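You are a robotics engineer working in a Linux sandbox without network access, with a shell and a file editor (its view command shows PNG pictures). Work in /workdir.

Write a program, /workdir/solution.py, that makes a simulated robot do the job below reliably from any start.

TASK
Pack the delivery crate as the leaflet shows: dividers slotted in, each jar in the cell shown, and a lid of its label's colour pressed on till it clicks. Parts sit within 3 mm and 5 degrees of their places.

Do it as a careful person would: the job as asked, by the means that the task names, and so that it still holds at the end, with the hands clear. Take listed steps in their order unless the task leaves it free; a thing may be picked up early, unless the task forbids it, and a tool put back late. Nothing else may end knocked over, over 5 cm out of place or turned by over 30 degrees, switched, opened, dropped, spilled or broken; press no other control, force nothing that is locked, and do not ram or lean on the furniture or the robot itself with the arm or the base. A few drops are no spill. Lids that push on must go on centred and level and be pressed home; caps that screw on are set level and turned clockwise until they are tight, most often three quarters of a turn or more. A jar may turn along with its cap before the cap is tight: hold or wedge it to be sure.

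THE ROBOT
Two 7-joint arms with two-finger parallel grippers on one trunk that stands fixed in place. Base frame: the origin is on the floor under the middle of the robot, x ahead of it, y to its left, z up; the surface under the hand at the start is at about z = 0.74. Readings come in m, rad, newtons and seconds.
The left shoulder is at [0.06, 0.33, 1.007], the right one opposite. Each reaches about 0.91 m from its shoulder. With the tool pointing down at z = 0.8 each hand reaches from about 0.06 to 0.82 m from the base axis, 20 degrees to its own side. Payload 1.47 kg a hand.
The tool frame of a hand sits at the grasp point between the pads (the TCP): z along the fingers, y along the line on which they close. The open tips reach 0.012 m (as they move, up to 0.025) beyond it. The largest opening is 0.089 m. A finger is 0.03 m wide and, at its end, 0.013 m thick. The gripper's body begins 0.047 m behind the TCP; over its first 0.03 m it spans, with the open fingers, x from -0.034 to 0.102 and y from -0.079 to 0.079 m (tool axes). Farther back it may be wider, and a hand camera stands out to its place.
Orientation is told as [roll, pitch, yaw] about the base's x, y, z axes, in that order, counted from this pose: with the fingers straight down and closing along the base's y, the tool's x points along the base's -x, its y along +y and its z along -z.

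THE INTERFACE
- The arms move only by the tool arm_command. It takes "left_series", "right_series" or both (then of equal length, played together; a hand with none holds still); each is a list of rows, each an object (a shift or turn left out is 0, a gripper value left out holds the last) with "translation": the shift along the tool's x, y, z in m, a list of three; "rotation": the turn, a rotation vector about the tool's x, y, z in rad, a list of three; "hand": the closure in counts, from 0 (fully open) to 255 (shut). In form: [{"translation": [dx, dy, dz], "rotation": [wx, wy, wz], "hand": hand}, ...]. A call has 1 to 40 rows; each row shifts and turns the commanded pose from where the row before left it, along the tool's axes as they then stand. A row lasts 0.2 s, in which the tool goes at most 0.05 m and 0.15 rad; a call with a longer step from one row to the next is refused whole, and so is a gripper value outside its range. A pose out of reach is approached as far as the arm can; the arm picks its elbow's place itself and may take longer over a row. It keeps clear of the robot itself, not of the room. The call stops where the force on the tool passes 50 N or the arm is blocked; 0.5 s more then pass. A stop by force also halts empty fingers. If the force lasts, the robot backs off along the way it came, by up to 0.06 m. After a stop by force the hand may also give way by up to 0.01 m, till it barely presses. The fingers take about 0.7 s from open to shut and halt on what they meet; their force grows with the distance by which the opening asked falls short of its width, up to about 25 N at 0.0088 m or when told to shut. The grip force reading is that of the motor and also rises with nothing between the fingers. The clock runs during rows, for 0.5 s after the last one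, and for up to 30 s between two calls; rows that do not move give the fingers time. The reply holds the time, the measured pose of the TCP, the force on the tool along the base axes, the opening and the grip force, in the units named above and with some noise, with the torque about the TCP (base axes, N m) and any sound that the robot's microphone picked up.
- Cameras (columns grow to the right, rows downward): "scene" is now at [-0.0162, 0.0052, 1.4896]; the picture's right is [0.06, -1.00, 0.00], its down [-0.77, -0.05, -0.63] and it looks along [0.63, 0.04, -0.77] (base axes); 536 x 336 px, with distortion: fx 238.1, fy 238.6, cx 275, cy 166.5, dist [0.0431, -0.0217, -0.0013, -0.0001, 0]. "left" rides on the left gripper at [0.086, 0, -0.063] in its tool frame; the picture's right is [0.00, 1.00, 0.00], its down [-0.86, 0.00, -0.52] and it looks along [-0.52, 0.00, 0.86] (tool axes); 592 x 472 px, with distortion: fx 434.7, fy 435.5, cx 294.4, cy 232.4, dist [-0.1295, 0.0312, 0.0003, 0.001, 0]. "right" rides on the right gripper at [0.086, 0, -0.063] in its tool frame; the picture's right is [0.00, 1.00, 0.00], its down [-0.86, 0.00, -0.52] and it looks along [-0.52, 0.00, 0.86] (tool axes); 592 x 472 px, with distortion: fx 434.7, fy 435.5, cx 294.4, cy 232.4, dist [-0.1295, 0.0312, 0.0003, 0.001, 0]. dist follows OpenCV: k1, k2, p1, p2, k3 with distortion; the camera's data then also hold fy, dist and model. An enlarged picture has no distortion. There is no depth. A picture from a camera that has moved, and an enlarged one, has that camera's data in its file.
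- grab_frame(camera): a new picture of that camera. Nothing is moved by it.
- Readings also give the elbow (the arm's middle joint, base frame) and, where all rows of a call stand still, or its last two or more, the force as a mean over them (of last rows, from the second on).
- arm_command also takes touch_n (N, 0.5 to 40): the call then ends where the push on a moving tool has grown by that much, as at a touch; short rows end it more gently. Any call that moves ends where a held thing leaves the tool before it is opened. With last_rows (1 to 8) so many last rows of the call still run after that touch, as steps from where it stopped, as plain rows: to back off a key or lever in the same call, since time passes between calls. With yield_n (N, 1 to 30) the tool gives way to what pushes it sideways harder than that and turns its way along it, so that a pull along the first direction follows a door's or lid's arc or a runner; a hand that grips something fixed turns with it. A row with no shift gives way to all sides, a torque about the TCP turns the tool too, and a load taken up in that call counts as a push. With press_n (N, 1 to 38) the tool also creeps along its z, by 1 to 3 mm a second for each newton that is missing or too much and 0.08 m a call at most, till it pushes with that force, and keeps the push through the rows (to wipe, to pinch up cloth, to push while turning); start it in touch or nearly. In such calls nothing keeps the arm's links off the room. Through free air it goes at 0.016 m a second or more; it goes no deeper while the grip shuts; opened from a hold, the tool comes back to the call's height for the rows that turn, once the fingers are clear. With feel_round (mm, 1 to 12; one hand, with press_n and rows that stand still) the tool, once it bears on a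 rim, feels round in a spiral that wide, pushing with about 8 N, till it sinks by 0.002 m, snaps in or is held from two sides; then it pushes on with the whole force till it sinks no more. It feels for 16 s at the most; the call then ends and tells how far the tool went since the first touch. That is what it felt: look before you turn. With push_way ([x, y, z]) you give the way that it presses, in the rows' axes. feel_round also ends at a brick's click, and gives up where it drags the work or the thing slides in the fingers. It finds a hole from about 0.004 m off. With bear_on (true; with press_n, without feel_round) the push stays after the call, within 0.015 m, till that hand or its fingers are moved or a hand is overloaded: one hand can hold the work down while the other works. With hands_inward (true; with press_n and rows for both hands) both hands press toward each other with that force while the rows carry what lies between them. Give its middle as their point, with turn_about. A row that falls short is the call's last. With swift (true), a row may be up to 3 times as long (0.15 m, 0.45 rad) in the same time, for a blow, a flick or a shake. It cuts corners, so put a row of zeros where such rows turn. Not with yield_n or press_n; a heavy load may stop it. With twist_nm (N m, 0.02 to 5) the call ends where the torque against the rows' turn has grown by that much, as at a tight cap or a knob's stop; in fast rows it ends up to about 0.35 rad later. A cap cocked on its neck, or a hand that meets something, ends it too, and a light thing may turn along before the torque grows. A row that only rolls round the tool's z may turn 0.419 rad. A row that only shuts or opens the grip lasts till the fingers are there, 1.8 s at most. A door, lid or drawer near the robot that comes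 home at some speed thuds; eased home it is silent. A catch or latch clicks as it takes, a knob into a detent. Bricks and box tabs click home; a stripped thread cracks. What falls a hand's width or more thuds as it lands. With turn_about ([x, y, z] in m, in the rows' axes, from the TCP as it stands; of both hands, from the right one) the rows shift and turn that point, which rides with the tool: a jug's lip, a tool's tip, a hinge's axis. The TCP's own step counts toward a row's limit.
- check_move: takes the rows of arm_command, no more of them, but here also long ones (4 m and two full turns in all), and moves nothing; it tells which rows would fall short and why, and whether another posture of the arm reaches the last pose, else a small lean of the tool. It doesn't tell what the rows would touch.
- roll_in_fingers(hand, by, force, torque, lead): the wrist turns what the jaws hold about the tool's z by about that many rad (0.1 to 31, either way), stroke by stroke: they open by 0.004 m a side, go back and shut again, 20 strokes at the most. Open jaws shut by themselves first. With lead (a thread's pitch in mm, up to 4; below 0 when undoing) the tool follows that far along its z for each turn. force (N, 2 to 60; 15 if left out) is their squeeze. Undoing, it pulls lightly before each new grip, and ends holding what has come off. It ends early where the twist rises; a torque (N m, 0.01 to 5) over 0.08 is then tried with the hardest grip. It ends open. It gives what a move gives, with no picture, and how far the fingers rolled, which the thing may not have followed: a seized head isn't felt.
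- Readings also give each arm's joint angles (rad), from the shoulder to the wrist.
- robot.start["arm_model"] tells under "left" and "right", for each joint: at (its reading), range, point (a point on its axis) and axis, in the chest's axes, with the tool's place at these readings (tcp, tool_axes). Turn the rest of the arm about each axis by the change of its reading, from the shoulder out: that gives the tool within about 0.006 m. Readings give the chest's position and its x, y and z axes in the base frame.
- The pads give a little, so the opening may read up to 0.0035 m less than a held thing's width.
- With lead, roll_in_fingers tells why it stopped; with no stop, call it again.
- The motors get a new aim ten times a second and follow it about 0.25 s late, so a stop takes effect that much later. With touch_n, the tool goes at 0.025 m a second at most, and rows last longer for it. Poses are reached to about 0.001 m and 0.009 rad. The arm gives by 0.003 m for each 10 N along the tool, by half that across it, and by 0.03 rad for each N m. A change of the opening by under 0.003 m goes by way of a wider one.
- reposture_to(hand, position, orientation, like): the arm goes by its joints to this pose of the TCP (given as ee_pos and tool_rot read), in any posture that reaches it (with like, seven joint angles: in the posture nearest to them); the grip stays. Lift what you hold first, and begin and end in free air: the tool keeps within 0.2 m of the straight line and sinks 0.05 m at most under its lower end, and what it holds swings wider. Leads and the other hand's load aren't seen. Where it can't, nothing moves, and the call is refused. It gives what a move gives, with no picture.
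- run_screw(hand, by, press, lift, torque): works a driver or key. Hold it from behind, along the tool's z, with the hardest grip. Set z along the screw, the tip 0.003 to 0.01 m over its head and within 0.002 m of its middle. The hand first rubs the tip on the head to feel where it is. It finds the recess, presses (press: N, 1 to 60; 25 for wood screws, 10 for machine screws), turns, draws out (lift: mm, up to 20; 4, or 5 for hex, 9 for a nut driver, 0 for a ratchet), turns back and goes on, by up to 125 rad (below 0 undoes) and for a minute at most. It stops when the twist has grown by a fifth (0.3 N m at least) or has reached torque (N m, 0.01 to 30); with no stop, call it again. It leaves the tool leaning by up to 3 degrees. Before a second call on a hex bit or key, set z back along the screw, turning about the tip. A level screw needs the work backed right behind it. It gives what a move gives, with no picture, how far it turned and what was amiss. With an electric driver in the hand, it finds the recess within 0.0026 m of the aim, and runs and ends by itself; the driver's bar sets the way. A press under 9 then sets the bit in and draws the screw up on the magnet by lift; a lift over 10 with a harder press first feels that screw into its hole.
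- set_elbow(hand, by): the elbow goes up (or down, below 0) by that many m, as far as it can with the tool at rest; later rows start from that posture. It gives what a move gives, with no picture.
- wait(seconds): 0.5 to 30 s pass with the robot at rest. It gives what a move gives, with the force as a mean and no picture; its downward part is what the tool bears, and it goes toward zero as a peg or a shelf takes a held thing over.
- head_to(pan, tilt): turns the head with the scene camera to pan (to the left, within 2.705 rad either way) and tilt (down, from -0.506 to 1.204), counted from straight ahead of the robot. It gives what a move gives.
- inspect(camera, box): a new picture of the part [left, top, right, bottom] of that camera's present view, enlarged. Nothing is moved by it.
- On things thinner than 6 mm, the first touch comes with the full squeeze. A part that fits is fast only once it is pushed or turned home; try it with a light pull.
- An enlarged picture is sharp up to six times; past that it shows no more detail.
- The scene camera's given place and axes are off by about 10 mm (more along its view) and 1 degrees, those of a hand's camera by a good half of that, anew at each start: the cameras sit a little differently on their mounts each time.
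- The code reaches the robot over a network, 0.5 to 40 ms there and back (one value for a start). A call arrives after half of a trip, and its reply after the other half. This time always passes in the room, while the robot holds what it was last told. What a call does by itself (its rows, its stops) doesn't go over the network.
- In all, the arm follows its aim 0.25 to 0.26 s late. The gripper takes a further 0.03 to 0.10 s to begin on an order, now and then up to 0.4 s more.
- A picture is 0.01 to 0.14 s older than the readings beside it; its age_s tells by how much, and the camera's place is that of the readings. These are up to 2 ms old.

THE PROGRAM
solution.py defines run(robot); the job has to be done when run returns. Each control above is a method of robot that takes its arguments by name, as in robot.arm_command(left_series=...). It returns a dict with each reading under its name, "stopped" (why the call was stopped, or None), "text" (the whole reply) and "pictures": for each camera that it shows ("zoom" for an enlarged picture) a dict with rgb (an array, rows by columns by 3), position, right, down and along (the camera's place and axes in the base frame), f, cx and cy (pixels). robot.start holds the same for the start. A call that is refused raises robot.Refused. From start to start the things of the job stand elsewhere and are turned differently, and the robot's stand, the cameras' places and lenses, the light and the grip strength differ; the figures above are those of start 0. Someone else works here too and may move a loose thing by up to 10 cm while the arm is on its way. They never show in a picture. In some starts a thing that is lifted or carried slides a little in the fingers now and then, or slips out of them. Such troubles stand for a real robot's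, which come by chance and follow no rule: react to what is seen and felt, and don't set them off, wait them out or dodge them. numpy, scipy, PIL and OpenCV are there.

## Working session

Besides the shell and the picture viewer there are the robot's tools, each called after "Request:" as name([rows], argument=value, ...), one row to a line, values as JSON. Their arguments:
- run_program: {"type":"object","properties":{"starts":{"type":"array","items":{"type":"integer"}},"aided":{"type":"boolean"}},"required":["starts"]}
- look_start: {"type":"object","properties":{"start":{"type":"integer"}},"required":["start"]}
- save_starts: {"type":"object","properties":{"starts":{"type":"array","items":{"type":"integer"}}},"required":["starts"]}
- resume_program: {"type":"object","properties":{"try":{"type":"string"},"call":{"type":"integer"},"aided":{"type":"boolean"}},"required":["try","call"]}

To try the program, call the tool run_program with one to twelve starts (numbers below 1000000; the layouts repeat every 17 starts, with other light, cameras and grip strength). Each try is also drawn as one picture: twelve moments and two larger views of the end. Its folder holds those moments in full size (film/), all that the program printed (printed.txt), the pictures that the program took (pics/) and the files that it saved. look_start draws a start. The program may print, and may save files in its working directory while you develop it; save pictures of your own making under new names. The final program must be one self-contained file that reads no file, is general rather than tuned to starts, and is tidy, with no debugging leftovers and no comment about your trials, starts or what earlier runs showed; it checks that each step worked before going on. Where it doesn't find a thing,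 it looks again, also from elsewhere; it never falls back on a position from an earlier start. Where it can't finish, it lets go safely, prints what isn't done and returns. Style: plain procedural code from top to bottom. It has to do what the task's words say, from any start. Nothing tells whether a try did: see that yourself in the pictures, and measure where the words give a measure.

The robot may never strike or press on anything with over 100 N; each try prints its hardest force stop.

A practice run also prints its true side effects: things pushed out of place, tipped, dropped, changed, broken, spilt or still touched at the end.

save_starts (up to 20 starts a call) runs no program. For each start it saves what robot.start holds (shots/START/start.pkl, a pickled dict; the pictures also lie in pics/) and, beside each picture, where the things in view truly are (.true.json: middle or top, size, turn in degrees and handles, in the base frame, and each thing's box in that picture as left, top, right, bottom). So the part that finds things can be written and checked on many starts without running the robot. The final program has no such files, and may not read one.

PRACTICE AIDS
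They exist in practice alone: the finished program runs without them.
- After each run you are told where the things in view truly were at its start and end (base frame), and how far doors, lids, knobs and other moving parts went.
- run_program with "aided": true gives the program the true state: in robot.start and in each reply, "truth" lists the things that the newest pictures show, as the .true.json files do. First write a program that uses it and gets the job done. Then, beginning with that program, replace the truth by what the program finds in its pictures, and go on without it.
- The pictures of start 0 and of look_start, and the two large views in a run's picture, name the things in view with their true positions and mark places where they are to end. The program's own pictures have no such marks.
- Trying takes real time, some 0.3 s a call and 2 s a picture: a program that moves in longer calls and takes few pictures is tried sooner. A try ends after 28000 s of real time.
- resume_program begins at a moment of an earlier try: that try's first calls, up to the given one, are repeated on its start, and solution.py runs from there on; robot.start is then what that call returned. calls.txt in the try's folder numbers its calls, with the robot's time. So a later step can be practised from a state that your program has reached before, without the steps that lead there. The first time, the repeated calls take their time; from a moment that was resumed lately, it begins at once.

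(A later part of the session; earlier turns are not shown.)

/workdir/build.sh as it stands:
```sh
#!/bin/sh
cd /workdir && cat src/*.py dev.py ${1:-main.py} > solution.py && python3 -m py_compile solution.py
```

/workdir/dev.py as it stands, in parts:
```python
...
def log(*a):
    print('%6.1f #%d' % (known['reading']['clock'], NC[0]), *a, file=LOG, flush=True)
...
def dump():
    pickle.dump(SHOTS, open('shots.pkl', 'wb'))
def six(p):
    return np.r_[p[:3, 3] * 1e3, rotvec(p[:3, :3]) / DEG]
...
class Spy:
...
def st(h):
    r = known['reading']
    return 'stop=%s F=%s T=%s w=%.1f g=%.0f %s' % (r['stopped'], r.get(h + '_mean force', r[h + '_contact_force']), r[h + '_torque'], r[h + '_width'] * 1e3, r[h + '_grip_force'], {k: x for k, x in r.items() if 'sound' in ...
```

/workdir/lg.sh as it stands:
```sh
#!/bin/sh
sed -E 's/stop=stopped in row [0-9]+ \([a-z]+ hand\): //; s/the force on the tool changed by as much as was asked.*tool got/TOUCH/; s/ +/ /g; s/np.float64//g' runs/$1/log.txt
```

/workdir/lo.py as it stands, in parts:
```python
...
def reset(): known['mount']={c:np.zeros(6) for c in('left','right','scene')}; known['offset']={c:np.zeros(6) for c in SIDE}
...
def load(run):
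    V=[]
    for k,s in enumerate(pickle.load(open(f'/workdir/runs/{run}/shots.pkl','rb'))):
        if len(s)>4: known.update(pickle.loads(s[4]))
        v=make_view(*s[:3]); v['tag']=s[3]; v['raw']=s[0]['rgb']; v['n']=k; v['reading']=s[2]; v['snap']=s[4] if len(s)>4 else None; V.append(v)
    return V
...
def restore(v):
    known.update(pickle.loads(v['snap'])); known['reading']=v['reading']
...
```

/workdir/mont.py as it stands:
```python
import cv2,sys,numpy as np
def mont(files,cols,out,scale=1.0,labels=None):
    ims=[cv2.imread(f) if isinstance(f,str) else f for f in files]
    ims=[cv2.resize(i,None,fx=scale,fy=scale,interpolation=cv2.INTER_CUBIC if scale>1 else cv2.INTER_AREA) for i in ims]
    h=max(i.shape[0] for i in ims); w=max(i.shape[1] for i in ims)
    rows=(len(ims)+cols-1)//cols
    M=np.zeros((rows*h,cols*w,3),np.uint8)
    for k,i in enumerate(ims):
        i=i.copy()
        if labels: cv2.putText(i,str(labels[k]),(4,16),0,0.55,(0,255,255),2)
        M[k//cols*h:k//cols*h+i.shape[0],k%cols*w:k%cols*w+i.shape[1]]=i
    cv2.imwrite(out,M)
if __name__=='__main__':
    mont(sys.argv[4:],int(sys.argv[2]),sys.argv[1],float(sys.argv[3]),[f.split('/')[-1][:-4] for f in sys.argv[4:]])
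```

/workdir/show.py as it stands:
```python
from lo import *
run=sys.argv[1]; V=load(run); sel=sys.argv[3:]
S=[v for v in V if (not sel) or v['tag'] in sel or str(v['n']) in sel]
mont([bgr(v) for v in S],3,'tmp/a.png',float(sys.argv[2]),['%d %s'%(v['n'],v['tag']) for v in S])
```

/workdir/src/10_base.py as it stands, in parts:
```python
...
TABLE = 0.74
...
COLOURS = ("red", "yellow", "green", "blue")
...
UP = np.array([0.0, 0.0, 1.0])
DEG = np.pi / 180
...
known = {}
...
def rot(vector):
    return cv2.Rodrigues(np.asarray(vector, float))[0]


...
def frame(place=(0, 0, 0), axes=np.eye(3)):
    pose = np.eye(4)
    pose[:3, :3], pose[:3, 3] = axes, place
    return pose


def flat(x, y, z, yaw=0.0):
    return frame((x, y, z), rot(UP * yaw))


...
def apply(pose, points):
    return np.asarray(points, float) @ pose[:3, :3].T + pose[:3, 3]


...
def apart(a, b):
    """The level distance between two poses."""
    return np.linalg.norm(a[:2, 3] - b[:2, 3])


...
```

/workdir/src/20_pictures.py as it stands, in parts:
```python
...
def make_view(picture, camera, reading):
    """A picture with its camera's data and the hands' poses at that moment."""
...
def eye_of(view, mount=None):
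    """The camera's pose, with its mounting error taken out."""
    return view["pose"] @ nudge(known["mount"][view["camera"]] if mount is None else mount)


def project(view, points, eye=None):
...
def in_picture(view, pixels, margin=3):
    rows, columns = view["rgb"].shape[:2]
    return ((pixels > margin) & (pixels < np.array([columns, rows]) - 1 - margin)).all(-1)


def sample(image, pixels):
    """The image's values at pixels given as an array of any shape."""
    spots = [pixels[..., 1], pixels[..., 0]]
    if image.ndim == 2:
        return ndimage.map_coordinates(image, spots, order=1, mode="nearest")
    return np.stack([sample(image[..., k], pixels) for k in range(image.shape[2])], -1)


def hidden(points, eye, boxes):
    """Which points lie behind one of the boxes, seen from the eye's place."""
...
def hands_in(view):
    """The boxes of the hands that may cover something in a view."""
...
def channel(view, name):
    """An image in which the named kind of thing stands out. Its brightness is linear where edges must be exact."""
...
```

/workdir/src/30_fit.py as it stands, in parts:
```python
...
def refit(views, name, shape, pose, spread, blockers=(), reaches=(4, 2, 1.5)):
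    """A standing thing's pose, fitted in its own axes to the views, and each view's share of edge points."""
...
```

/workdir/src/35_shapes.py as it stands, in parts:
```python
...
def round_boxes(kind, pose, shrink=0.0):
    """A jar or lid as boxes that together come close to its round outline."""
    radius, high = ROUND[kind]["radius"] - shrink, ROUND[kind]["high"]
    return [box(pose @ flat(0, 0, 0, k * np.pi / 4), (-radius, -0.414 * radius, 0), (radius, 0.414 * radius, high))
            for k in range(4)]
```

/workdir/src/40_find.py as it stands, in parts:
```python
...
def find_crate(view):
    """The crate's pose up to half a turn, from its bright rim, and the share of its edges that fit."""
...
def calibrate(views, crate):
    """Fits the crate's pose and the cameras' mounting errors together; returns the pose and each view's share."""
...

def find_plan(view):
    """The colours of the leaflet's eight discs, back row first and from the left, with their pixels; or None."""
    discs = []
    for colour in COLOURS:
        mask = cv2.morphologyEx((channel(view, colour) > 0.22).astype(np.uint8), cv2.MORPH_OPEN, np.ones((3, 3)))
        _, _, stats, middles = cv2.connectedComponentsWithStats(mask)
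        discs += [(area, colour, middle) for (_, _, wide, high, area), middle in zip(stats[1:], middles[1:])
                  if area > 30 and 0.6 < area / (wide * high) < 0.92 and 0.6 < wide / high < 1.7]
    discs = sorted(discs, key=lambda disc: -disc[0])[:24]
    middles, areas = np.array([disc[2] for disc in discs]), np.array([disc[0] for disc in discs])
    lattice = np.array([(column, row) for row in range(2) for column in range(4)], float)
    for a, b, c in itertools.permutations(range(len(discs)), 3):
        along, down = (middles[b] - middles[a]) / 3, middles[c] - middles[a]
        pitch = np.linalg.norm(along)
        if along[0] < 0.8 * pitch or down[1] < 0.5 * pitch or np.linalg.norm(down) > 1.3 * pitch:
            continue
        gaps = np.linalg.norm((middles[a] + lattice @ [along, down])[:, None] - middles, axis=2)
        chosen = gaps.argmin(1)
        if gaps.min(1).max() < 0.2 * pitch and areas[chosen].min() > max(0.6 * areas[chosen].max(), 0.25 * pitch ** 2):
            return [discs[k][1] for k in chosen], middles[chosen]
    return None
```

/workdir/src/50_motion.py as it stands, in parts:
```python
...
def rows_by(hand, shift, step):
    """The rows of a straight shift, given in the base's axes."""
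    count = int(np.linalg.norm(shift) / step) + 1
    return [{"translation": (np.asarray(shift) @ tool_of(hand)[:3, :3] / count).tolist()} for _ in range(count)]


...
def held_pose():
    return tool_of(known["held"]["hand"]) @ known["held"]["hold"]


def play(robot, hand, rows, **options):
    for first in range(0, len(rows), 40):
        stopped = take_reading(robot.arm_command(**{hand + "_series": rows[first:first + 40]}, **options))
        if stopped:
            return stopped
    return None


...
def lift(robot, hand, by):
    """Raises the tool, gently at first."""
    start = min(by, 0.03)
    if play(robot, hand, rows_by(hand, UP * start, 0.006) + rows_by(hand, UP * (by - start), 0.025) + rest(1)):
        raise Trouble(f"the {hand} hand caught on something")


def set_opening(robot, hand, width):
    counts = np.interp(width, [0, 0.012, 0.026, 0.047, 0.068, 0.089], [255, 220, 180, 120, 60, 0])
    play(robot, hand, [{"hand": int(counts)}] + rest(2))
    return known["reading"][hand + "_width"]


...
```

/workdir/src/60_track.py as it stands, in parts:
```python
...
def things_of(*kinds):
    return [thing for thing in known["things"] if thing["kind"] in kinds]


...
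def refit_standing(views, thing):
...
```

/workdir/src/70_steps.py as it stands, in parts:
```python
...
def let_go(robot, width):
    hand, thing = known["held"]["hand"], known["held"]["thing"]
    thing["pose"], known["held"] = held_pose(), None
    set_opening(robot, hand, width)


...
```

```bash
cd /workdir && ./lg.sh 011_start16; python3 show.py 011_start16 0.7 over near down after end
```

```text
 487.6 #3 left [-0.599, -0.592, -0.052, 2.33, -0.031, 1.405, -2.21] [-0.24 0.06 -0.44 -0.02 0.21 0.1 ]
 489.9 #4 right [-0.62, -0.597, -0.031, 2.339, -0.023, 1.4, -2.211] [ 0.06 0.53 -0.06 -0.21 0.13 -0.01]
 489.9 #4 grasp lid yellow right [ 547.32 -313.42 764.75] lean 0 yaw -135 room 18.6
 494.2 #7 standing lid [-2.8 1.44 1.28 0. -0. 0. ] [0.91]
 502.0 #12 down [ 0.23 0.01 0.02 -0.21 -0.01 0.09] stop=None F=[-0.4, 1.1, -0.3] T=[0.03, -0.01, -0.01] w=65.4 g=0 
 503.6 #14 shut [ 0.21 0.45 0.17 -0.13 0.05 0.08] stop=None F=[-0.26, -0.14, 0.26] T=[-0.01, -0.02, -0.02] w=54.9 g=28 
 506.4 #15 [-0.452, 0.187, 0.508, 2.117, -0.12, 0.866, -0.658]
 506.4 #15 place room 0.006098946746208207
 509.6 #18 held [-1.91 0.11 2.42 0. -0.28 0. ] [0.84]
 509.6 #18 crate [ 0.03 0.2 -0. -0. -0. -0.08] [0.84 0.9 ]
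 509.6 #18 standing jar [ 0.77 -0.26 -0.11 0. 0. 0. ] [0.96]
 518.0 #25 press 2 [ 0.23 -0.11 0.16 0.08 0. -0.02] F=[0.1, -0.6, -0.9] T=[0.0, -0.02, 0.0] w=54.9 g=27 {'heard': 'snap'} ['heard: snap']
 518.0 #26 held [ 0.33 -0.2 -0.26 -0.01 -0.5 -0. ] [0.81]
 522.9 #30 standing lid [ 0.07 0.4 -2.09 0. -0. -0. ] [0.88]
 522.9 #30 lid in crate [-104.92 35.56 76.67 -0.21 -0.41 -40.02]
 522.9 #30 [0.309, 0.593, 0.646, 1.511, -0.374, 1.159, 0.11]
 522.9 #30 grasp lid red right [ 746.66 -132.69 766.11] lean 5 yaw -135 room 21.6
 527.7 #33 standing lid [ 0.6 0.33 -0.89 0. -0. 0. ] [0.95]
 535.3 #38 down [ 0.3 0.11 -0.12 0.18 0.08 0.14] stop=None F=[-0.2, 0.4, 0.1] T=[0.02, 0.01, -0.01] w=65.7 g=0 
 536.9 #40 shut [0.19 0.01 0.05 0.17 0.05 0.14] stop=None F=[0.22, 0.11, -0.08] T=[0.04, 0.0, 0.01] w=54.9 g=28 
 539.7 #41 [0.063, 0.997, 0.445, 0.878, -0.344, 1.25, -0.386]
 539.7 #41 place room 0.006098964549679904
 542.7 #44 held [-0.58 -0.05 0.38 -0. -0.39 -0. ] [0.78]
 542.7 #44 crate [-0.14 -0.06 0. -0. 0. 0.01] [0.74 0.9 ]
 542.7 #44 standing jar [ 0.2 0.2 -0.43 -0. 0. -0. ] [0.94]
 550.8 #51 press 2 [ 0.27 0.12 1.2 -0.07 0.27 0.34] the tool got F=[-0.3, -1.1, -0.1] T=[-0.01, -0.02, -0.01] w=54.9 g=28 []
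 553.0 #52 press 8 [ 0.57 0.42 0.1 -0.12 0.3 0.34] [-0.6, -1.0, 1.9] T=[-0.04, 0.03, -0.02] w=54.9 g=28 {'heard': 'snap'} ['heard: snap']
 553.0 #53 held [-0.06 -0. -0.34 -0. -0.21 -0. ] [0.73]
 557.9 #57 standing lid [-0.07 -0.24 -0.69 0. -0. 0. ] [0.9]
 557.9 #57 lid in crate [-35.42 35.07 76.33 -0.31 -0.36 -39.69]
 557.9 #57 [0.099, 0.36, 0.674, 1.852, -0.253, 0.925, -0.044]
 557.9 #57 grasp lid green right [ 552.53 -233.08 764.91] lean 0 yaw -135 room 29.2
 561.9 #60 standing lid [-2.81 1.17 1.69 0. -0. 0. ] [0.85]
 569.8 #65 down [ 0.52 -0.13 -0.14 0.02 0.23 -0.16] stop=None F=[-0.4, -0.7, -0.1] T=[-0.01, -0.02, 0.02] w=66.2 g=0 
 571.2 #67 shut [ 0.33 -0.21 -0.01 0.01 -0.26 -0.01] stop=None F=[0.08, 0.24, 0.23] T=[0.01, 0.01, 0.01] w=54.4 g=28 
 573.9 #68 [-0.257, 0.23, 0.476, 2.056, -0.134, 0.885, -0.489]
 573.9 #68 place room 0.006099018136565278
 576.1 #71 held [-1.09 -0.12 1.69 -0.01 -0.05 -0. ] [0.87]
 576.1 #71 crate [ 0.16 -0.1 -0. -0. -0. 0.04] [0.74 0.91]
 576.1 #71 standing jar [-0.24 -0.04 -0.67 -0. 0. -0. ] [0.56]
 582.8 #76 press 2 [ 0.25 0.32 0.53 0.04 0.05 -0.06] s the tool got F=[-0.2, -0.3, 1.0] T=[-0.01, 0.01, -0.04] w=54.4 g=28 []
 584.7 #77 press 8 [ 0.25 0.52 -0.77 -0.24 -0.03 -0.06] F=[1.1, -0.1, 0.4] T=[-0.07, 0.01, 0.02] w=54.4 g=28 {'heard': 'snap'} ['heard: snap']
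 584.7 #78 held [ 0.29 0.04 0.37 -0.01 -0.52 -0. ] [0.81]
 590.0 #82 standing lid [-0.1 0.22 -0.79 0. -0. 0. ] [0.88]
 590.0 #82 lid in crate [ 34.8 34.48 76.7 -0.1 -0.72 -40.05]
 590.0 #82 [0.047, 0.264, 0.6, 1.934, -0.178, 0.995, -0.185]
 590.0 #82 grasp lid blue right [ 638.82 -401.91 764.92] lean 0 yaw -135 room 95.4
 594.6 #85 standing lid [-3.03 1.89 1.48 -0. -0. 0. ] [0.94]
 602.6 #90 down [-0.15 0.2 -0.1 0.1 -0.03 -0.29] stop=None F=[0.2, 0.6, 0.0] T=[0.03, -0.01, -0.02] w=66.7 g=0 
 604.0 #92 shut [ 0.03 0.13 0.24 0.1 -0.03 0. ] stop=None F=[0.42, -0.07, -0.05] T=[-0.04, -0.01, 0.02] w=54.2 g=28 
 606.7 #93 [-0.393, 0.473, 0.321, 1.698, -0.169, 0.998, -0.796]
 606.7 #93 place room 0.006099178655719913
 609.5 #96 held [-0.89 -0.04 0.92 -0. -1.09 -0. ] [0.98]
 609.5 #96 crate [ 0.02 0.02 -0. 0. -0. 0.05] [0.77 0.9 ]
 609.5 #96 standing jar [ 1.48 -0.47 0.18 0. 0. 0. ] [0.88]
 618.1 #103 press 2 [ 0.13 -0.29 -0.67 -0.09 -0.28 -0. ] F=[-0.4, 0.5, 1.0] T=[-0.04, 0.08, 0.03] w=54.2 g=28 {'heard': 'snap'} ['heard: snap']
 618.1 #104 held [ 0.09 0.02 0.24 -0. 0.21 0. ] [0.71]
 623.0 #108 standing lid [ 0.99 3.2 -0.57 0. -0. 0. ] [0.95]
 623.0 #108 lid in crate [102.42 37.58 77.03 0.39 0.31 -40.13]
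 623.0 #108 [-0.056, 0.127, 0.546, 2.082, -0.07, 0.932, -0.387]
```

View /workdir/tmp/a.png

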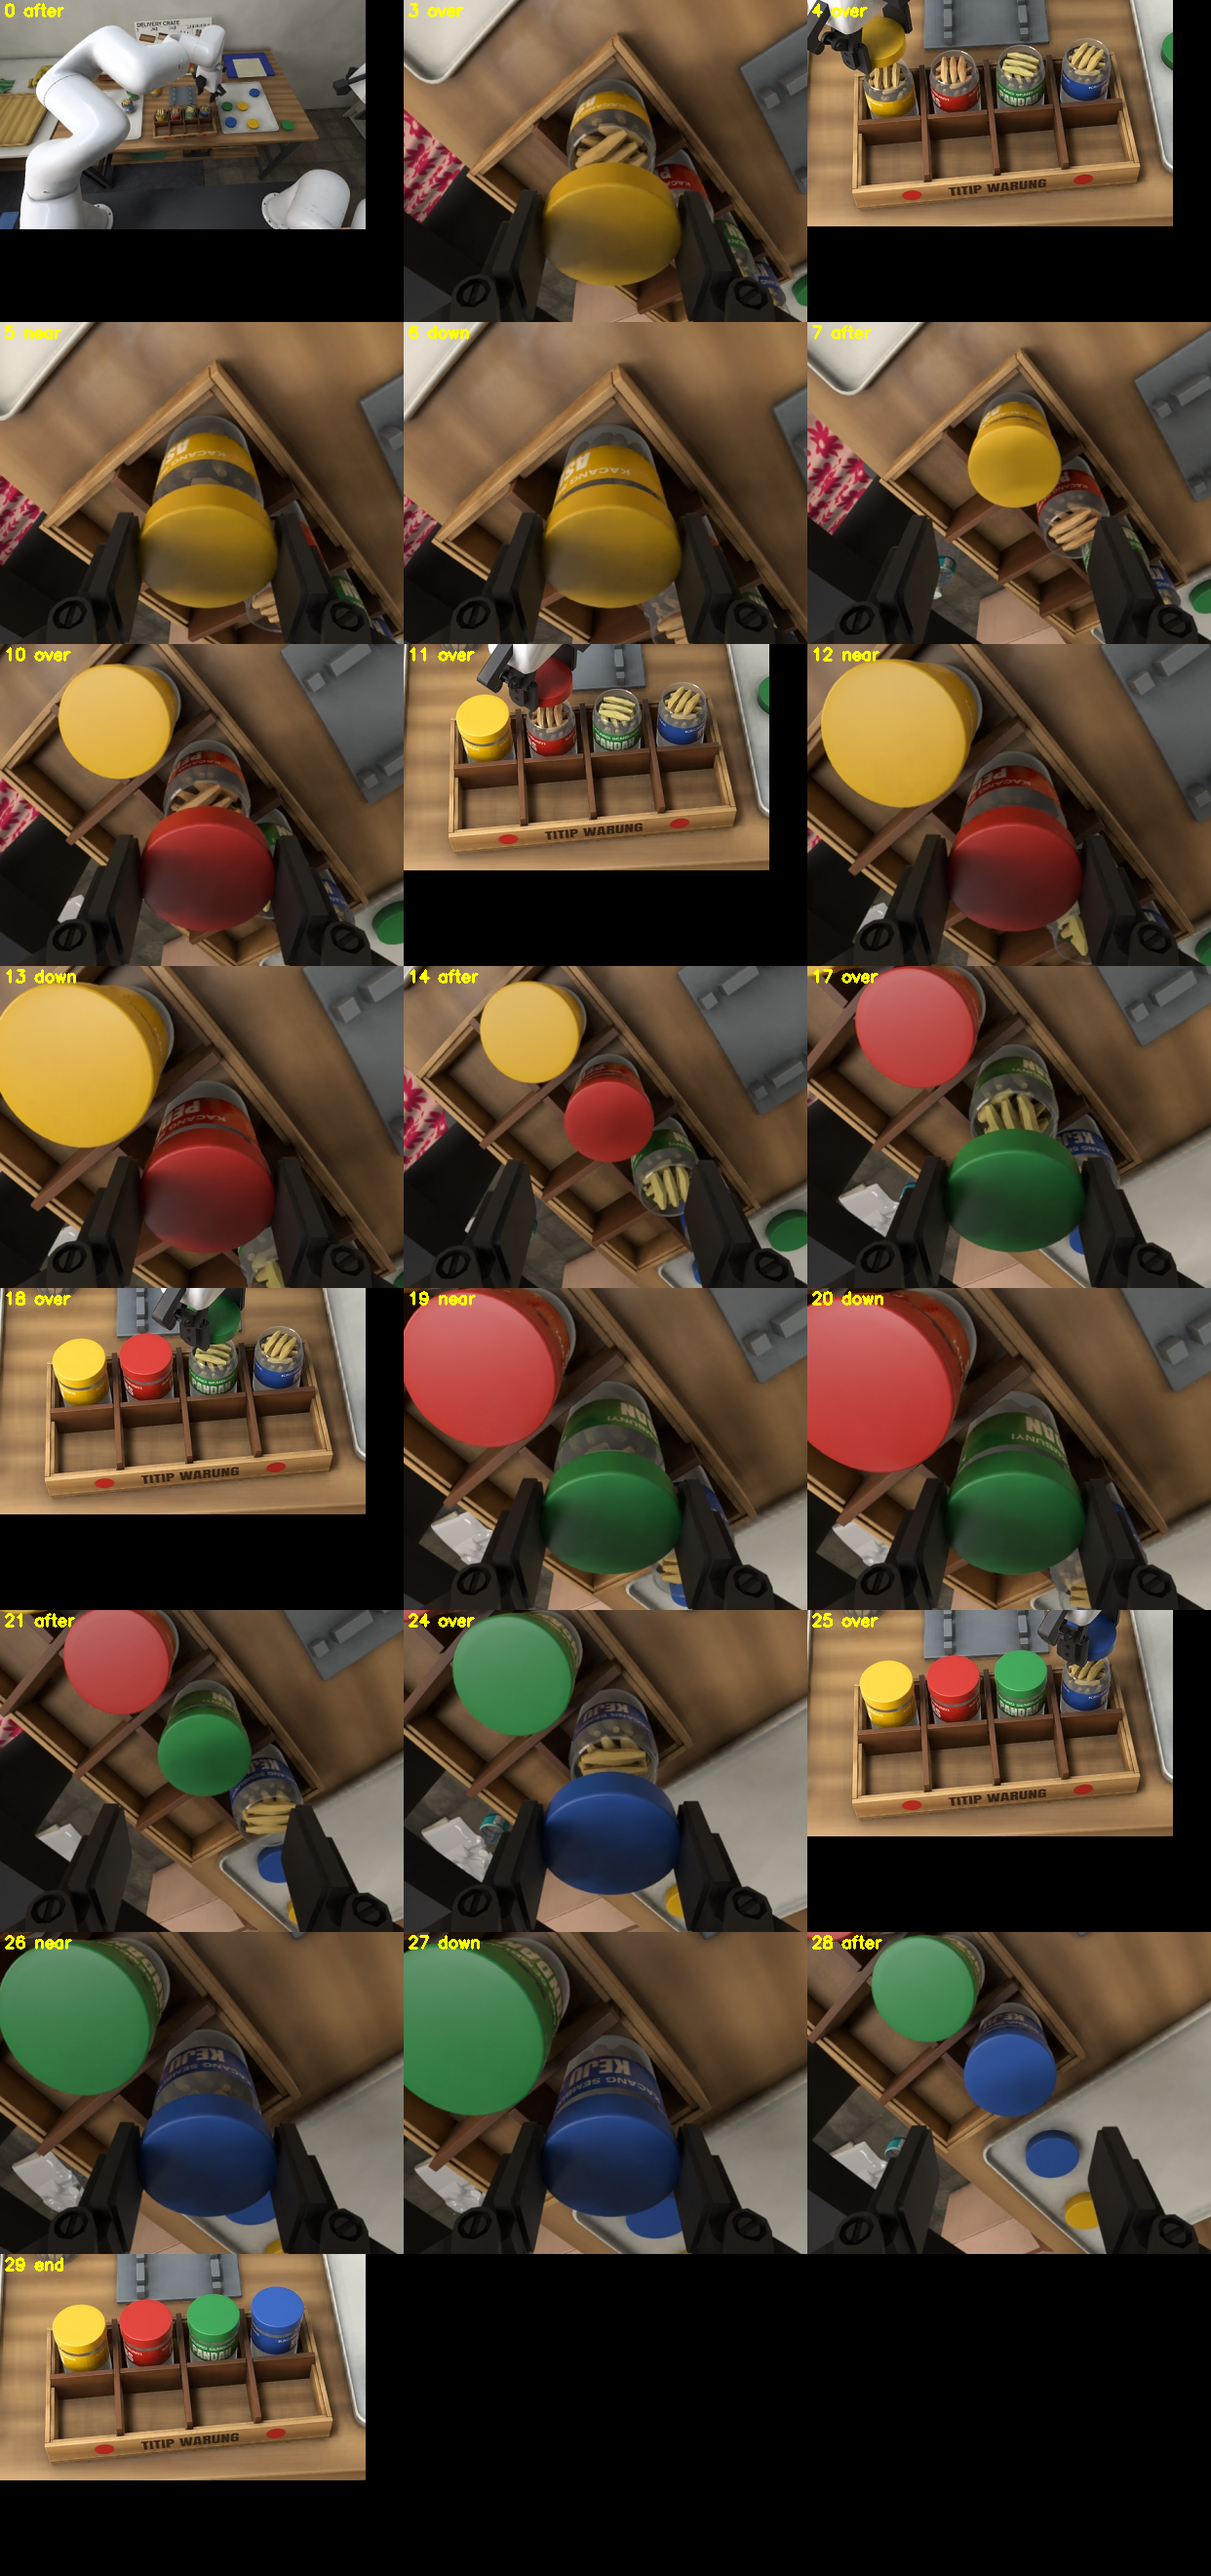

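```bash
cd /workdir && grep -A24 "^#25 " runs/011_start16/text.txt | cut -c1-400 | grep -v left_; cat runs/011_start16/printed.txt | head
```

```text
#25 arm_command {'right_series': 28, 'touch_n': 2} 
 clock: 518.0
right_ee_pos: [0.4834, 0.1044, 0.8375]
right_tool_rot: [-0.002, 0.004, -2.229]
right_contact_force: [0.1, -0.6, -0.9]
right_torque: [0.0, -0.02, 0.0]
right_width: 0.0549
right_grip_force: 27.1
right_joint angles: [0.319, 0.684, 0.611, 1.588, -0.44, 1.007, 0.148]
right_elbow: [0.2555, -0.232, 1.2076]
right joints allow a turn about the tool's z of: [3.665, -3.491]
chest position: [-0.0002, 0.0, 1.0069]
chest axes: [[1.0, 0.0, 0.0], [0.0, 1.0, 0.0], [0.0, 0.0, 1.0]]
head pan, tilt: [-0.047, 0.922]
heard: snap
stopped in row 16 (right hand): the force on the tool changed by as much as was asked; the commanded pose now lies on the row's line, as far along as the tool got
#26 grab_frame {'camera': 'right'} 
```

```bash
cd /workdir && sed -n '428,440p' runs/011_start16/calls.txt; grep -A16 -E "^#10[567] " runs/011_start16/text.txt | grep -E "^#|right_(ee|tool|cont|torq|wid)|heard|stop" | cut -c1-150; python3 - <<'E'
import pickle
S=pickle.load(open('/workdir/runs/011_start16/shots.pkl','rb'))
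open('/workdir/tmp/state.pkl','wb').write(S[27][4])
E
cat > main_x.py <<'E'
def tr(robot,t):
    r=robot.grab_frame(camera='right'); v=make_view(r['pictures']['right'],'right',known['reading'])
    p,q=refit([v],'blue',lid_shape,LID['pose'],[0.004,0.004,0.002,0.03,0.03,1e-4],(),(8,4,2,1.5))
    log(t,six(p),q,[(x['centre'],x['tilt']) for x in r['truth'] if x['name']=='blue label jar'][:2],st('right'))
def run(robot):
    global LID
    robot=Spy(robot)
    try:
        known.update(pickle.loads(open('/workdir/tmp/state.pkl','rb').read())); known['reading']=robot.wait(seconds=0.5)
        LID=known['held']['thing']; LID['pose']=held_pose()
        tr(robot,'a'); let_go(robot,0.064); tr(robot,'open')
        set_opening(robot,'right',0); tr(robot,'shut')
        play(robot,'right',rows_by('right',UP*0.002,0.001)); tr(robot,'up')
        set_opening(robot,'right',0.064); tr(robot,'open'); robot.wait(seconds=2); tr(robot,'wait')
        lift(robot,'right',0.07); tr(robot,'lift')
    except Trouble as e: print(e)
    finally: dump()
E
./build.sh main_x.py
```

```text
428 613.3 s reposture_to
429 614.0 s reposture_to
430 614.0 s grab_frame
431 618.1 s arm_command
432 618.1 s grab_frame
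433 619.3 s arm_command
434 620.7 s arm_command
435 623.0 s arm_command
436 623.0 s grab_frame
437 626.5 s arm_command
438 626.5 s inspect
#105 arm_command {'right_series': 3} 
right_ee_pos: [0.4932, -0.1054, 0.8402]
right_tool_rot: [0.004, 0.025, -2.229]
right_contact_force: [0.8, 0.3, -0.1]
right_torque: [0.01, 0.01, -0.03]
right_width: 0.0542
#106 arm_command {'right_series': 3} 
right_ee_pos: [0.493, -0.1055, 0.8406]
right_tool_rot: [0.0, 0.023, -2.227]
right_contact_force: [-0.1, 0.8, 0.0]
right_torque: [0.02, 0.0, 0.0]
right_width: 0.0643
#107 arm_command {'right_series': 9} 
right_ee_pos: [0.4943, -0.1051, 0.9113]
right_tool_rot: [0.0, 0.023, -2.227]
right_contact_force: [0.6, -0.3, 0.4]
right_torque: [-0.02, 0.04, -0.04]
right_width: 0.0643
```

Request:
resume_program(try="011_start16", call=432, aided=true)

```text
start 16: the program ran to its end; ended at 630 s after 14 calls; force stops 0; side effects: none; picture: runs/012_start16/film.png
truly, at the start (base frame, m): delivery crate middle [0.453, -0.001, 0.759], turned -87.0 degrees; long divider middle [0.596, 0.0, 0.767], turned -90.0 degrees; short divider middle [0.632, 0.0, 0.767], turned -90.0 degrees; short divider middle [0.668, 0.0, 0.767], turned -90.0 degrees; short divider middle [0.704, 0.0, 0.767], turned -90.0 degrees; yellow label jar middle [0.638, 0.349, 0.783], turned 73.0 degrees; red label jar middle [0.412, 0.334, 0.783], turned -83.0 degrees; green label jar middle [0.646, 0.265, 0.783], turned -62.0 degrees; blue label jar middle [0.446, 0.255, 0.783], turned -112.0 degrees; green label jar middle [0.493, 0.362, 0.783], turned 172.0 degrees; yellow label jar middle [0.673, 0.15, 0.779], turned 140.0 degrees; blue label jar middle [0.559, 0.276, 0.783], turned -15.0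 degrees; red label jar middle [0.609, 0.425, 0.783], turned -84.0 degrees; yellow jar lid middle [0.545, -0.311, 0.751], turned -93.0 degrees; red jar lid middle [0.755, -0.221, 0.747], turned -96.0 degrees; green jar lid middle [0.55, -0.231, 0.751], turned -90.0 degrees
truly, at the end (base frame, m): delivery crate middle [0.453, -0.001, 0.759], turned -88.0 degrees; long divider middle [0.453, -0.001, 0.769], turned -88.0 degrees; short divider middle [0.45, 0.069, 0.769], turned -178.0 degrees; short divider middle [0.453, -0.001, 0.769], turned -178.0 degrees; short divider middle [0.455, -0.071, 0.769], turned -178.0 degrees; yellow label jar middle [0.483, 0.105, 0.787], turned 101.0 degrees; red label jar middle [0.486, 0.035, 0.787], turned -79.0 degrees; green label jar middle [0.646, 0.265, 0.783], turned -62.0 degrees; blue label jar middle [0.494, -0.105, 0.787], turned -116.0 degrees; green label jar middle [0.489, -0.035, 0.787], turned 170.0 degrees; yellow label jar middle [0.673, 0.15, 0.779], turned 140.0 degrees; blue label jar middle [0.559, 0.276, 0.783], turned -15.0 degrees; red label jar middle [0.609, 0.425, 0.783], turned -84.0 degrees; yellow jar lid middle [0.483, 0.105, 0.823], turned -86.0 degrees; green jar lid middle [0.489, -0.035, 0.822], turned -82.0 degrees; blue jar lid middle [0.494, -0.105, 0.822], turned -27.0 degrees
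```

```bash
cd /workdir && ./lg.sh 012_start16
```

```text
 618.9 #2 a [ 494.58 -105.14 816.1 0.23 0.73 -127.51] [(0.7142857142857143)] [([0.494, -0.105, 0.788], 1), ([0.559, 0.276, 0.783], 0)] stop=None F=[-0.03, 0.15, -0.77] T=[-0.01, 0.01, -0.02] w=54.3 g=27 
 620.3 #4 open [ 494.69 -104.95 815. -1.2 0.62 -127.49] [(0.7901234567901234)] [([0.494, -0.105, 0.787], 0), ([0.559, 0.276, 0.783], 0)] stop=None F=[0.25, 0.16, -0.08] T=[0.0, -0.02, -0.03] w=64.4 g=0 
 621.8 #6 shut [ 495.2 -104.26 815.85 0.26 0.29 -127.5 ] [(0.7678571428571429)] [([0.494, -0.105, 0.787], 0), ([0.559, 0.276, 0.783], 0)] stop=None F=[-0.03, -0.06, 0.18] T=[0.01, 0.04, -0.01] w=54.4 g=27 
 623.0 #8 up [ 494.79 -104.61 817.11 -0.1 0.11 -127.5 ] [(0.75)] [([0.494, -0.105, 0.788], 0), ([0.559, 0.276, 0.783], 0)] stop=None F=[0.3, 0.7, 0.4] T=[0.02, -0.01, -0.02] w=54.4 g=28 
 624.5 #10 open [ 493.83 -105.37 814.94 -1.3 0.56 -127.49] [(0.7901234567901234)] [([0.494, -0.105, 0.787], 0), ([0.559, 0.276, 0.783], 0)] stop=None F=[0.16, 0.15, -0.22] T=[0.02, 0.01, -0.02] w=64.3 g=0 
 624.5 #12 wait [ 493.85 -105.37 814.93 -1.22 0.67 -127.49] [(0.7901234567901234)] [([0.494, -0.105, 0.787], 0), ([0.559, 0.276, 0.783], 0)] stop=None F=[0.16, 0.15, -0.22] T=[0.02, 0.01, -0.02] w=64.3 g=0 
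 629.6 #14 lift [ 494.17 -104.47 817.08 0.67 0.42 -127.5 ] [(0.8765432098765432)] [([0.494, -0.105, 0.787], 0), ([0.559, 0.276, 0.783], 0)] stop=None F=[0.4, 0.5, 0.5] T=[0.01, 0.02, -0.02] w=64.3 g=0 
```

```bash
cd /workdir
python3 - <<'E'
s=open('/workdir/src/40_find.py').read()
s=s.replace('''(channel(view, colour) > 0.22)''','''(channel(view, colour) > 0.27)''')
open('/workdir/src/40_find.py','w').write(s)
E
cat > t18.py <<'E'
from lo import *
ims=[]
for run in ['009_start5','009_start8','009_start16','006_start2','006_start0','006_start14','006_start13']:
    reset(); V=load(run); tag=lambda t:[v for v in V if v['tag']==t]
    if run[:3]=='006': crate,q=find_crate(tag('zc')[0]); calibrate(tag('cal')+tag('zc'),crate)
    v=tag('zf')[0]; P=find_plan(v)
    print(run,P and ''.join(c[0] for c in P[0]))
    r,g,b=np.moveaxis(v['raw'].astype(float),-1,0)
    if P is None: continue
    print({c:np.round([sample(channel(v,c),P[1][[k]])[0] for k in range(8)],2).tolist() for c in COLOURS[:0]}, [ (c[0],round(float(sample(channel(v,c),P[1][[k]])[0]),2)) for k,c in enumerate(P[0])], [round(float(sample(channel(v,c),P[1][[3]]+(45,0))[0]),2) for c in COLOURS])
    white=b[int(P[1][3,1])-70,int(P[1][3,0])]
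    m=cv2.morphologyEx((b>0.9*white).astype(np.uint8),cv2.MORPH_CLOSE,np.ones((5,5)))
    c=max(cv2.findContours(m,cv2.RETR_EXTERNAL,cv2.CHAIN_APPROX_NONE)[0],key=cv2.contourArea)
    Q=cv2.approxPolyDP(cv2.convexHull(c),8,True)[:,0].astype(float)
    if len(Q)!=4: print('quad',len(Q)); continue
    Q=Q[np.argsort(Q[:,1])]; Q=np.r_[Q[:2][np.argsort(Q[:2,0])],Q[2:][np.argsort(Q[2:,0])]]
    def model(x):
        T=flat(x[0],x[1],TABLE+0.002,x[2])@frame(axes=rot((0,x[3],0))); w,h=x[4:6]
        C=[(0,w/2,h),(0,-w/2,h),(0,w/2,0),(0,-w/2,0)]
        D=[(0,x[6]-x[8]*(k%4-1.5),x[7]+x[8]*(0.5-k//4)) for k in range(8)]
        return (project(v,apply(T,C+D))-np.r_[Q,P[1]]).ravel()
    s=optimize.least_squares(model,[.9,0,0,.3,.3,.3,-.08,.04,.03]); print('  ',np.round(s.x*[1e3,1e3,1/DEG,1/DEG,1e3,1e3,1e3,1e3,1e3],1),np.abs(s.fun).max())
E
python3 t18.py
```

```text
009_start5 None
009_start8 None
009_start16 None
006_start2 None
006_start0 None
006_start14 None
006_start13 None
```

```bash
cd /workdir && cat > t19.py <<'E'
from lo import *
ims=[]
for run in ['009_start5','009_start16','006_start2']:
    V=load(run); v=[v for v in V if v['tag']=='zf'][0]
    ims+=[cv2.cvtColor((channel(v,c)[150:]*500).clip(0,255).astype(np.uint8),cv2.COLOR_GRAY2BGR) for c in COLOURS]
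    print([round(float(channel(v,c)[200:].max()),2) for c in COLOURS], np.median(v['rgb'].sum(-1)))
mont(ims,4,'tmp/a.png',0.7)
E
python3 t19.py
```

```text
[0.44, 0.43, 0.26, 0.35] 1.1485884
[0.54, 0.42, 0.27, 0.37] 0.9981692
[0.49, 0.35, 0.25, 0.35] 0.7623364
```

View /workdir/tmp/a.png

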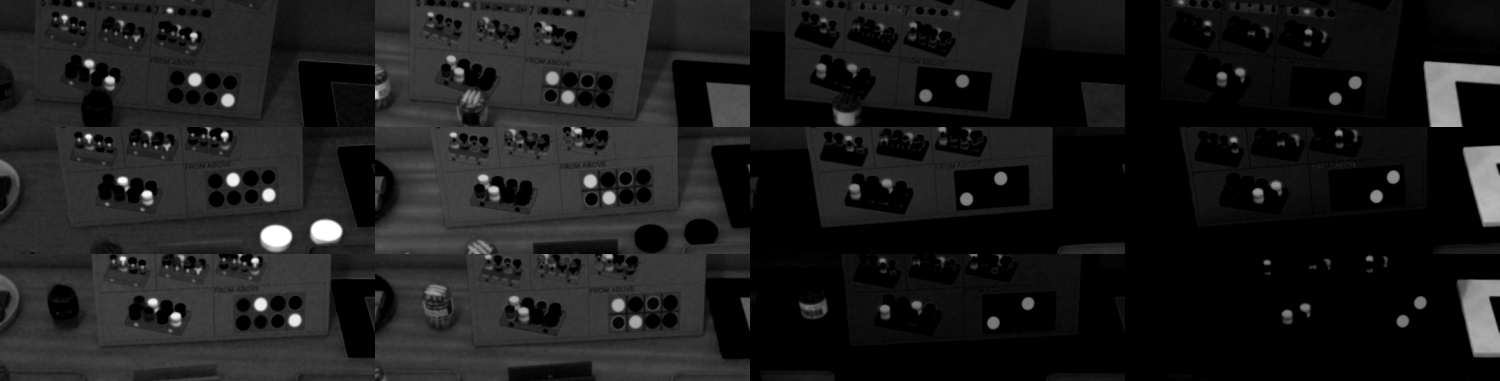

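```bash
cd /workdir && python3 - <<'E'
s=open('/workdir/src/40_find.py').read()
s=s.replace('''    for colour in COLOURS:
        mask = cv2.morphologyEx((channel(view, colour) > 0.27)''','''    for colour, level in zip(COLOURS, (0.27, 0.23, 0.12, 0.12)):
        mask = cv2.morphologyEx((channel(view, colour) > level * strictness)''').replace('def find_plan(view):','def find_plan(view, strictness=1.0):')
open('/workdir/src/40_find.py','w').write(s)
s=open('t18.py').read()
s=s.replace("    print(run,P and","    print(run,[find_plan(v,k) is not None for k in (.5,.6,.7,.8,1.2,1.3,1.4,1.5)],P and")
open('t18.py','w').write(s)
E
python3 t18.py
```

```text
009_start5 [True, True, True, True, True, True, False, False] yrgbgybr
{} [('y', 0.34), ('r', 0.42), ('g', 0.22), ('b', 0.24), ('g', 0.22), ('y', 0.33), ('b', 0.24), ('r', 0.42)] [0.07, 0.11, 0.06, 0.02]
   [ 831.5   58.9   -1.1   29.4  420.2  300.1 -101.2   44.2   31.7] 0.548021097358685
009_start8 [True, True, True, True, True, True, False, False] yrgbgybr
{} [('y', 0.34), ('r', 0.42), ('g', 0.22), ('b', 0.22), ('g', 0.22), ('y', 0.33), ('b', 0.22), ('r', 0.41)] [0.08, 0.12, 0.05, -0.01]
   [ 820.3   67.4   -3.8   29.4  419.6  299.8 -101.    43.6   31.7] 0.27599060623469995
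009_start16 [True, True, True, True, True, True, True, True] yrgbgybr
{} [('y', 0.39), ('r', 0.48), ('g', 0.25), ('b', 0.28), ('g', 0.25), ('y', 0.38), ('b', 0.28), ('r', 0.48)] [0.1, 0.11, 0.06, 0.02]
quad 5
006_start2 [True, True, True, True, True, True, True, False] yrgbgybr
{} [('y', 0.34), ('r', 0.47), ('g', 0.24), ('b', 0.24), ('g', 0.24), ('y', 0.34), ('b', 0.24), ('r', 0.47)] [0.11, 0.11, 0.03, -0.03]
   [ 871.7  -45.7    5.5   29.   422.   297.8 -101.3   40.4   31.9] 1.329267845638924
006_start0 [True, True, True, True, True, True, True, False] yrgbgybr
{} [('y', 0.36), ('r', 0.45), ('g', 0.24), ('b', 0.24), ('g', 0.24), ('y', 0.34), ('b', 0.23), ('r', 0.46)] [0.09, 0.14, 0.05, -0.03]
   [ 885.2  -80.2    0.9   29.2  423.4  295.4 -101.3   36.6   32. ] 0.9386777441172853
006_start14 [True, True, True, True, True, True, True, True] yrgbgybr
{} [('y', 0.38), ('r', 0.49), ('g', 0.25), ('b', 0.28), ('g', 0.24), ('y', 0.37), ('b', 0.28), ('r', 0.48)] [0.1, 0.11, 0.07, 0.04]
   [ 874.7  -30.8    3.2   30.7  421.8  291.5 -103.    44.    31.7] 2.4498611616478456
006_start13 [False, True, True, True, True, True, True, True] yrgbgybr
{} [('y', 0.42), ('r', 0.51), ('g', 0.29), ('b', 0.23), ('g', 0.29), ('y', 0.4), ('b', 0.23), ('r', 0.5)] [0.05, 0.21, 0.06, -0.08]
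quad 5
```

```bash
cd /workdir && cat > t20.py <<'E'
from lo import *
def slope_map(view, middle, far, cell, blockers):
    grid = np.arange(-far, far, cell)
    points = np.stack(np.meshgrid(middle[0] + grid, middle[1] + grid, [TABLE + 0.008]), -1)[:, :, 0]
    pixels = project(view, points)
    ground = cv2.GaussianBlur(np.log(sample(view["rgb"], pixels) + 0.03), (0, 0), 0.8)
    slope = np.linalg.norm(np.gradient(ground, axis=(0, 1)), axis=(0, 3))
    seen = in_picture(view, pixels) & ~hidden(points.reshape(-1, 3), eye_of(view)[:3, 3], hands_in(view) + blockers).reshape(slope.shape)
    return ground,slope*ndimage.binary_erosion(seen,iterations=3)
ims=[]
def add(g,s,k=1):
    a=(np.sqrt(np.exp(g)[...,::-1])*255).clip(0,255).astype(np.uint8); b=np.zeros_like(a)
    for t,c in((0.04,(90,0,0)),(0.07,(255,0,0)),(0.1,(0,255,0)),(0.15,(0,255,255)),(0.22,(0,0,255))): b[s>t]=c
    ims.extend([cv2.resize(x,(300,300),interpolation=0) for x in(a,b)])
for run in('011_start16','009_start16'):
    V=load(run)
    for v in [v for v in V if v['tag']=='hover'][-4 if run[:3]=='011' else -1:]:
        restore(v); lid=min(things_of('lid'),key=lambda t:apart(t['pose'],v['tools']['right'])); refit_standing([v],lid)
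        add(*slope_map(v,lid['pose'][:3,3],0.075,0.0015,round_boxes('lid',lid['pose'])))
for run in('009_start16','009_start5'):
  V=load(run)
  for t,y in(('zl',.3),('zr',-.3)):
    v=[v for v in V if v['tag']==t][0]; restore(V[-1]); add(*slope_map(v,(0.6,y),0.3,0.002,[]))
mont(ims,6,'tmp/a.png',0.85)
E
python3 t20.py
```

```text
  standing lid [-2.8   1.44  1.28  0.   -0.    0.  ] [0.91]
  standing lid [ 0.6   0.33 -0.89  0.   -0.    0.  ] [0.95]
  standing lid [-2.81  1.17  1.69  0.   -0.    0.  ] [0.85]
  standing lid [-3.03  1.89  1.48 -0.   -0.    0.  ] [0.94]
  standing lid [-2.28  1.69  1.8   0.    0.    0.  ] [0.9]
```

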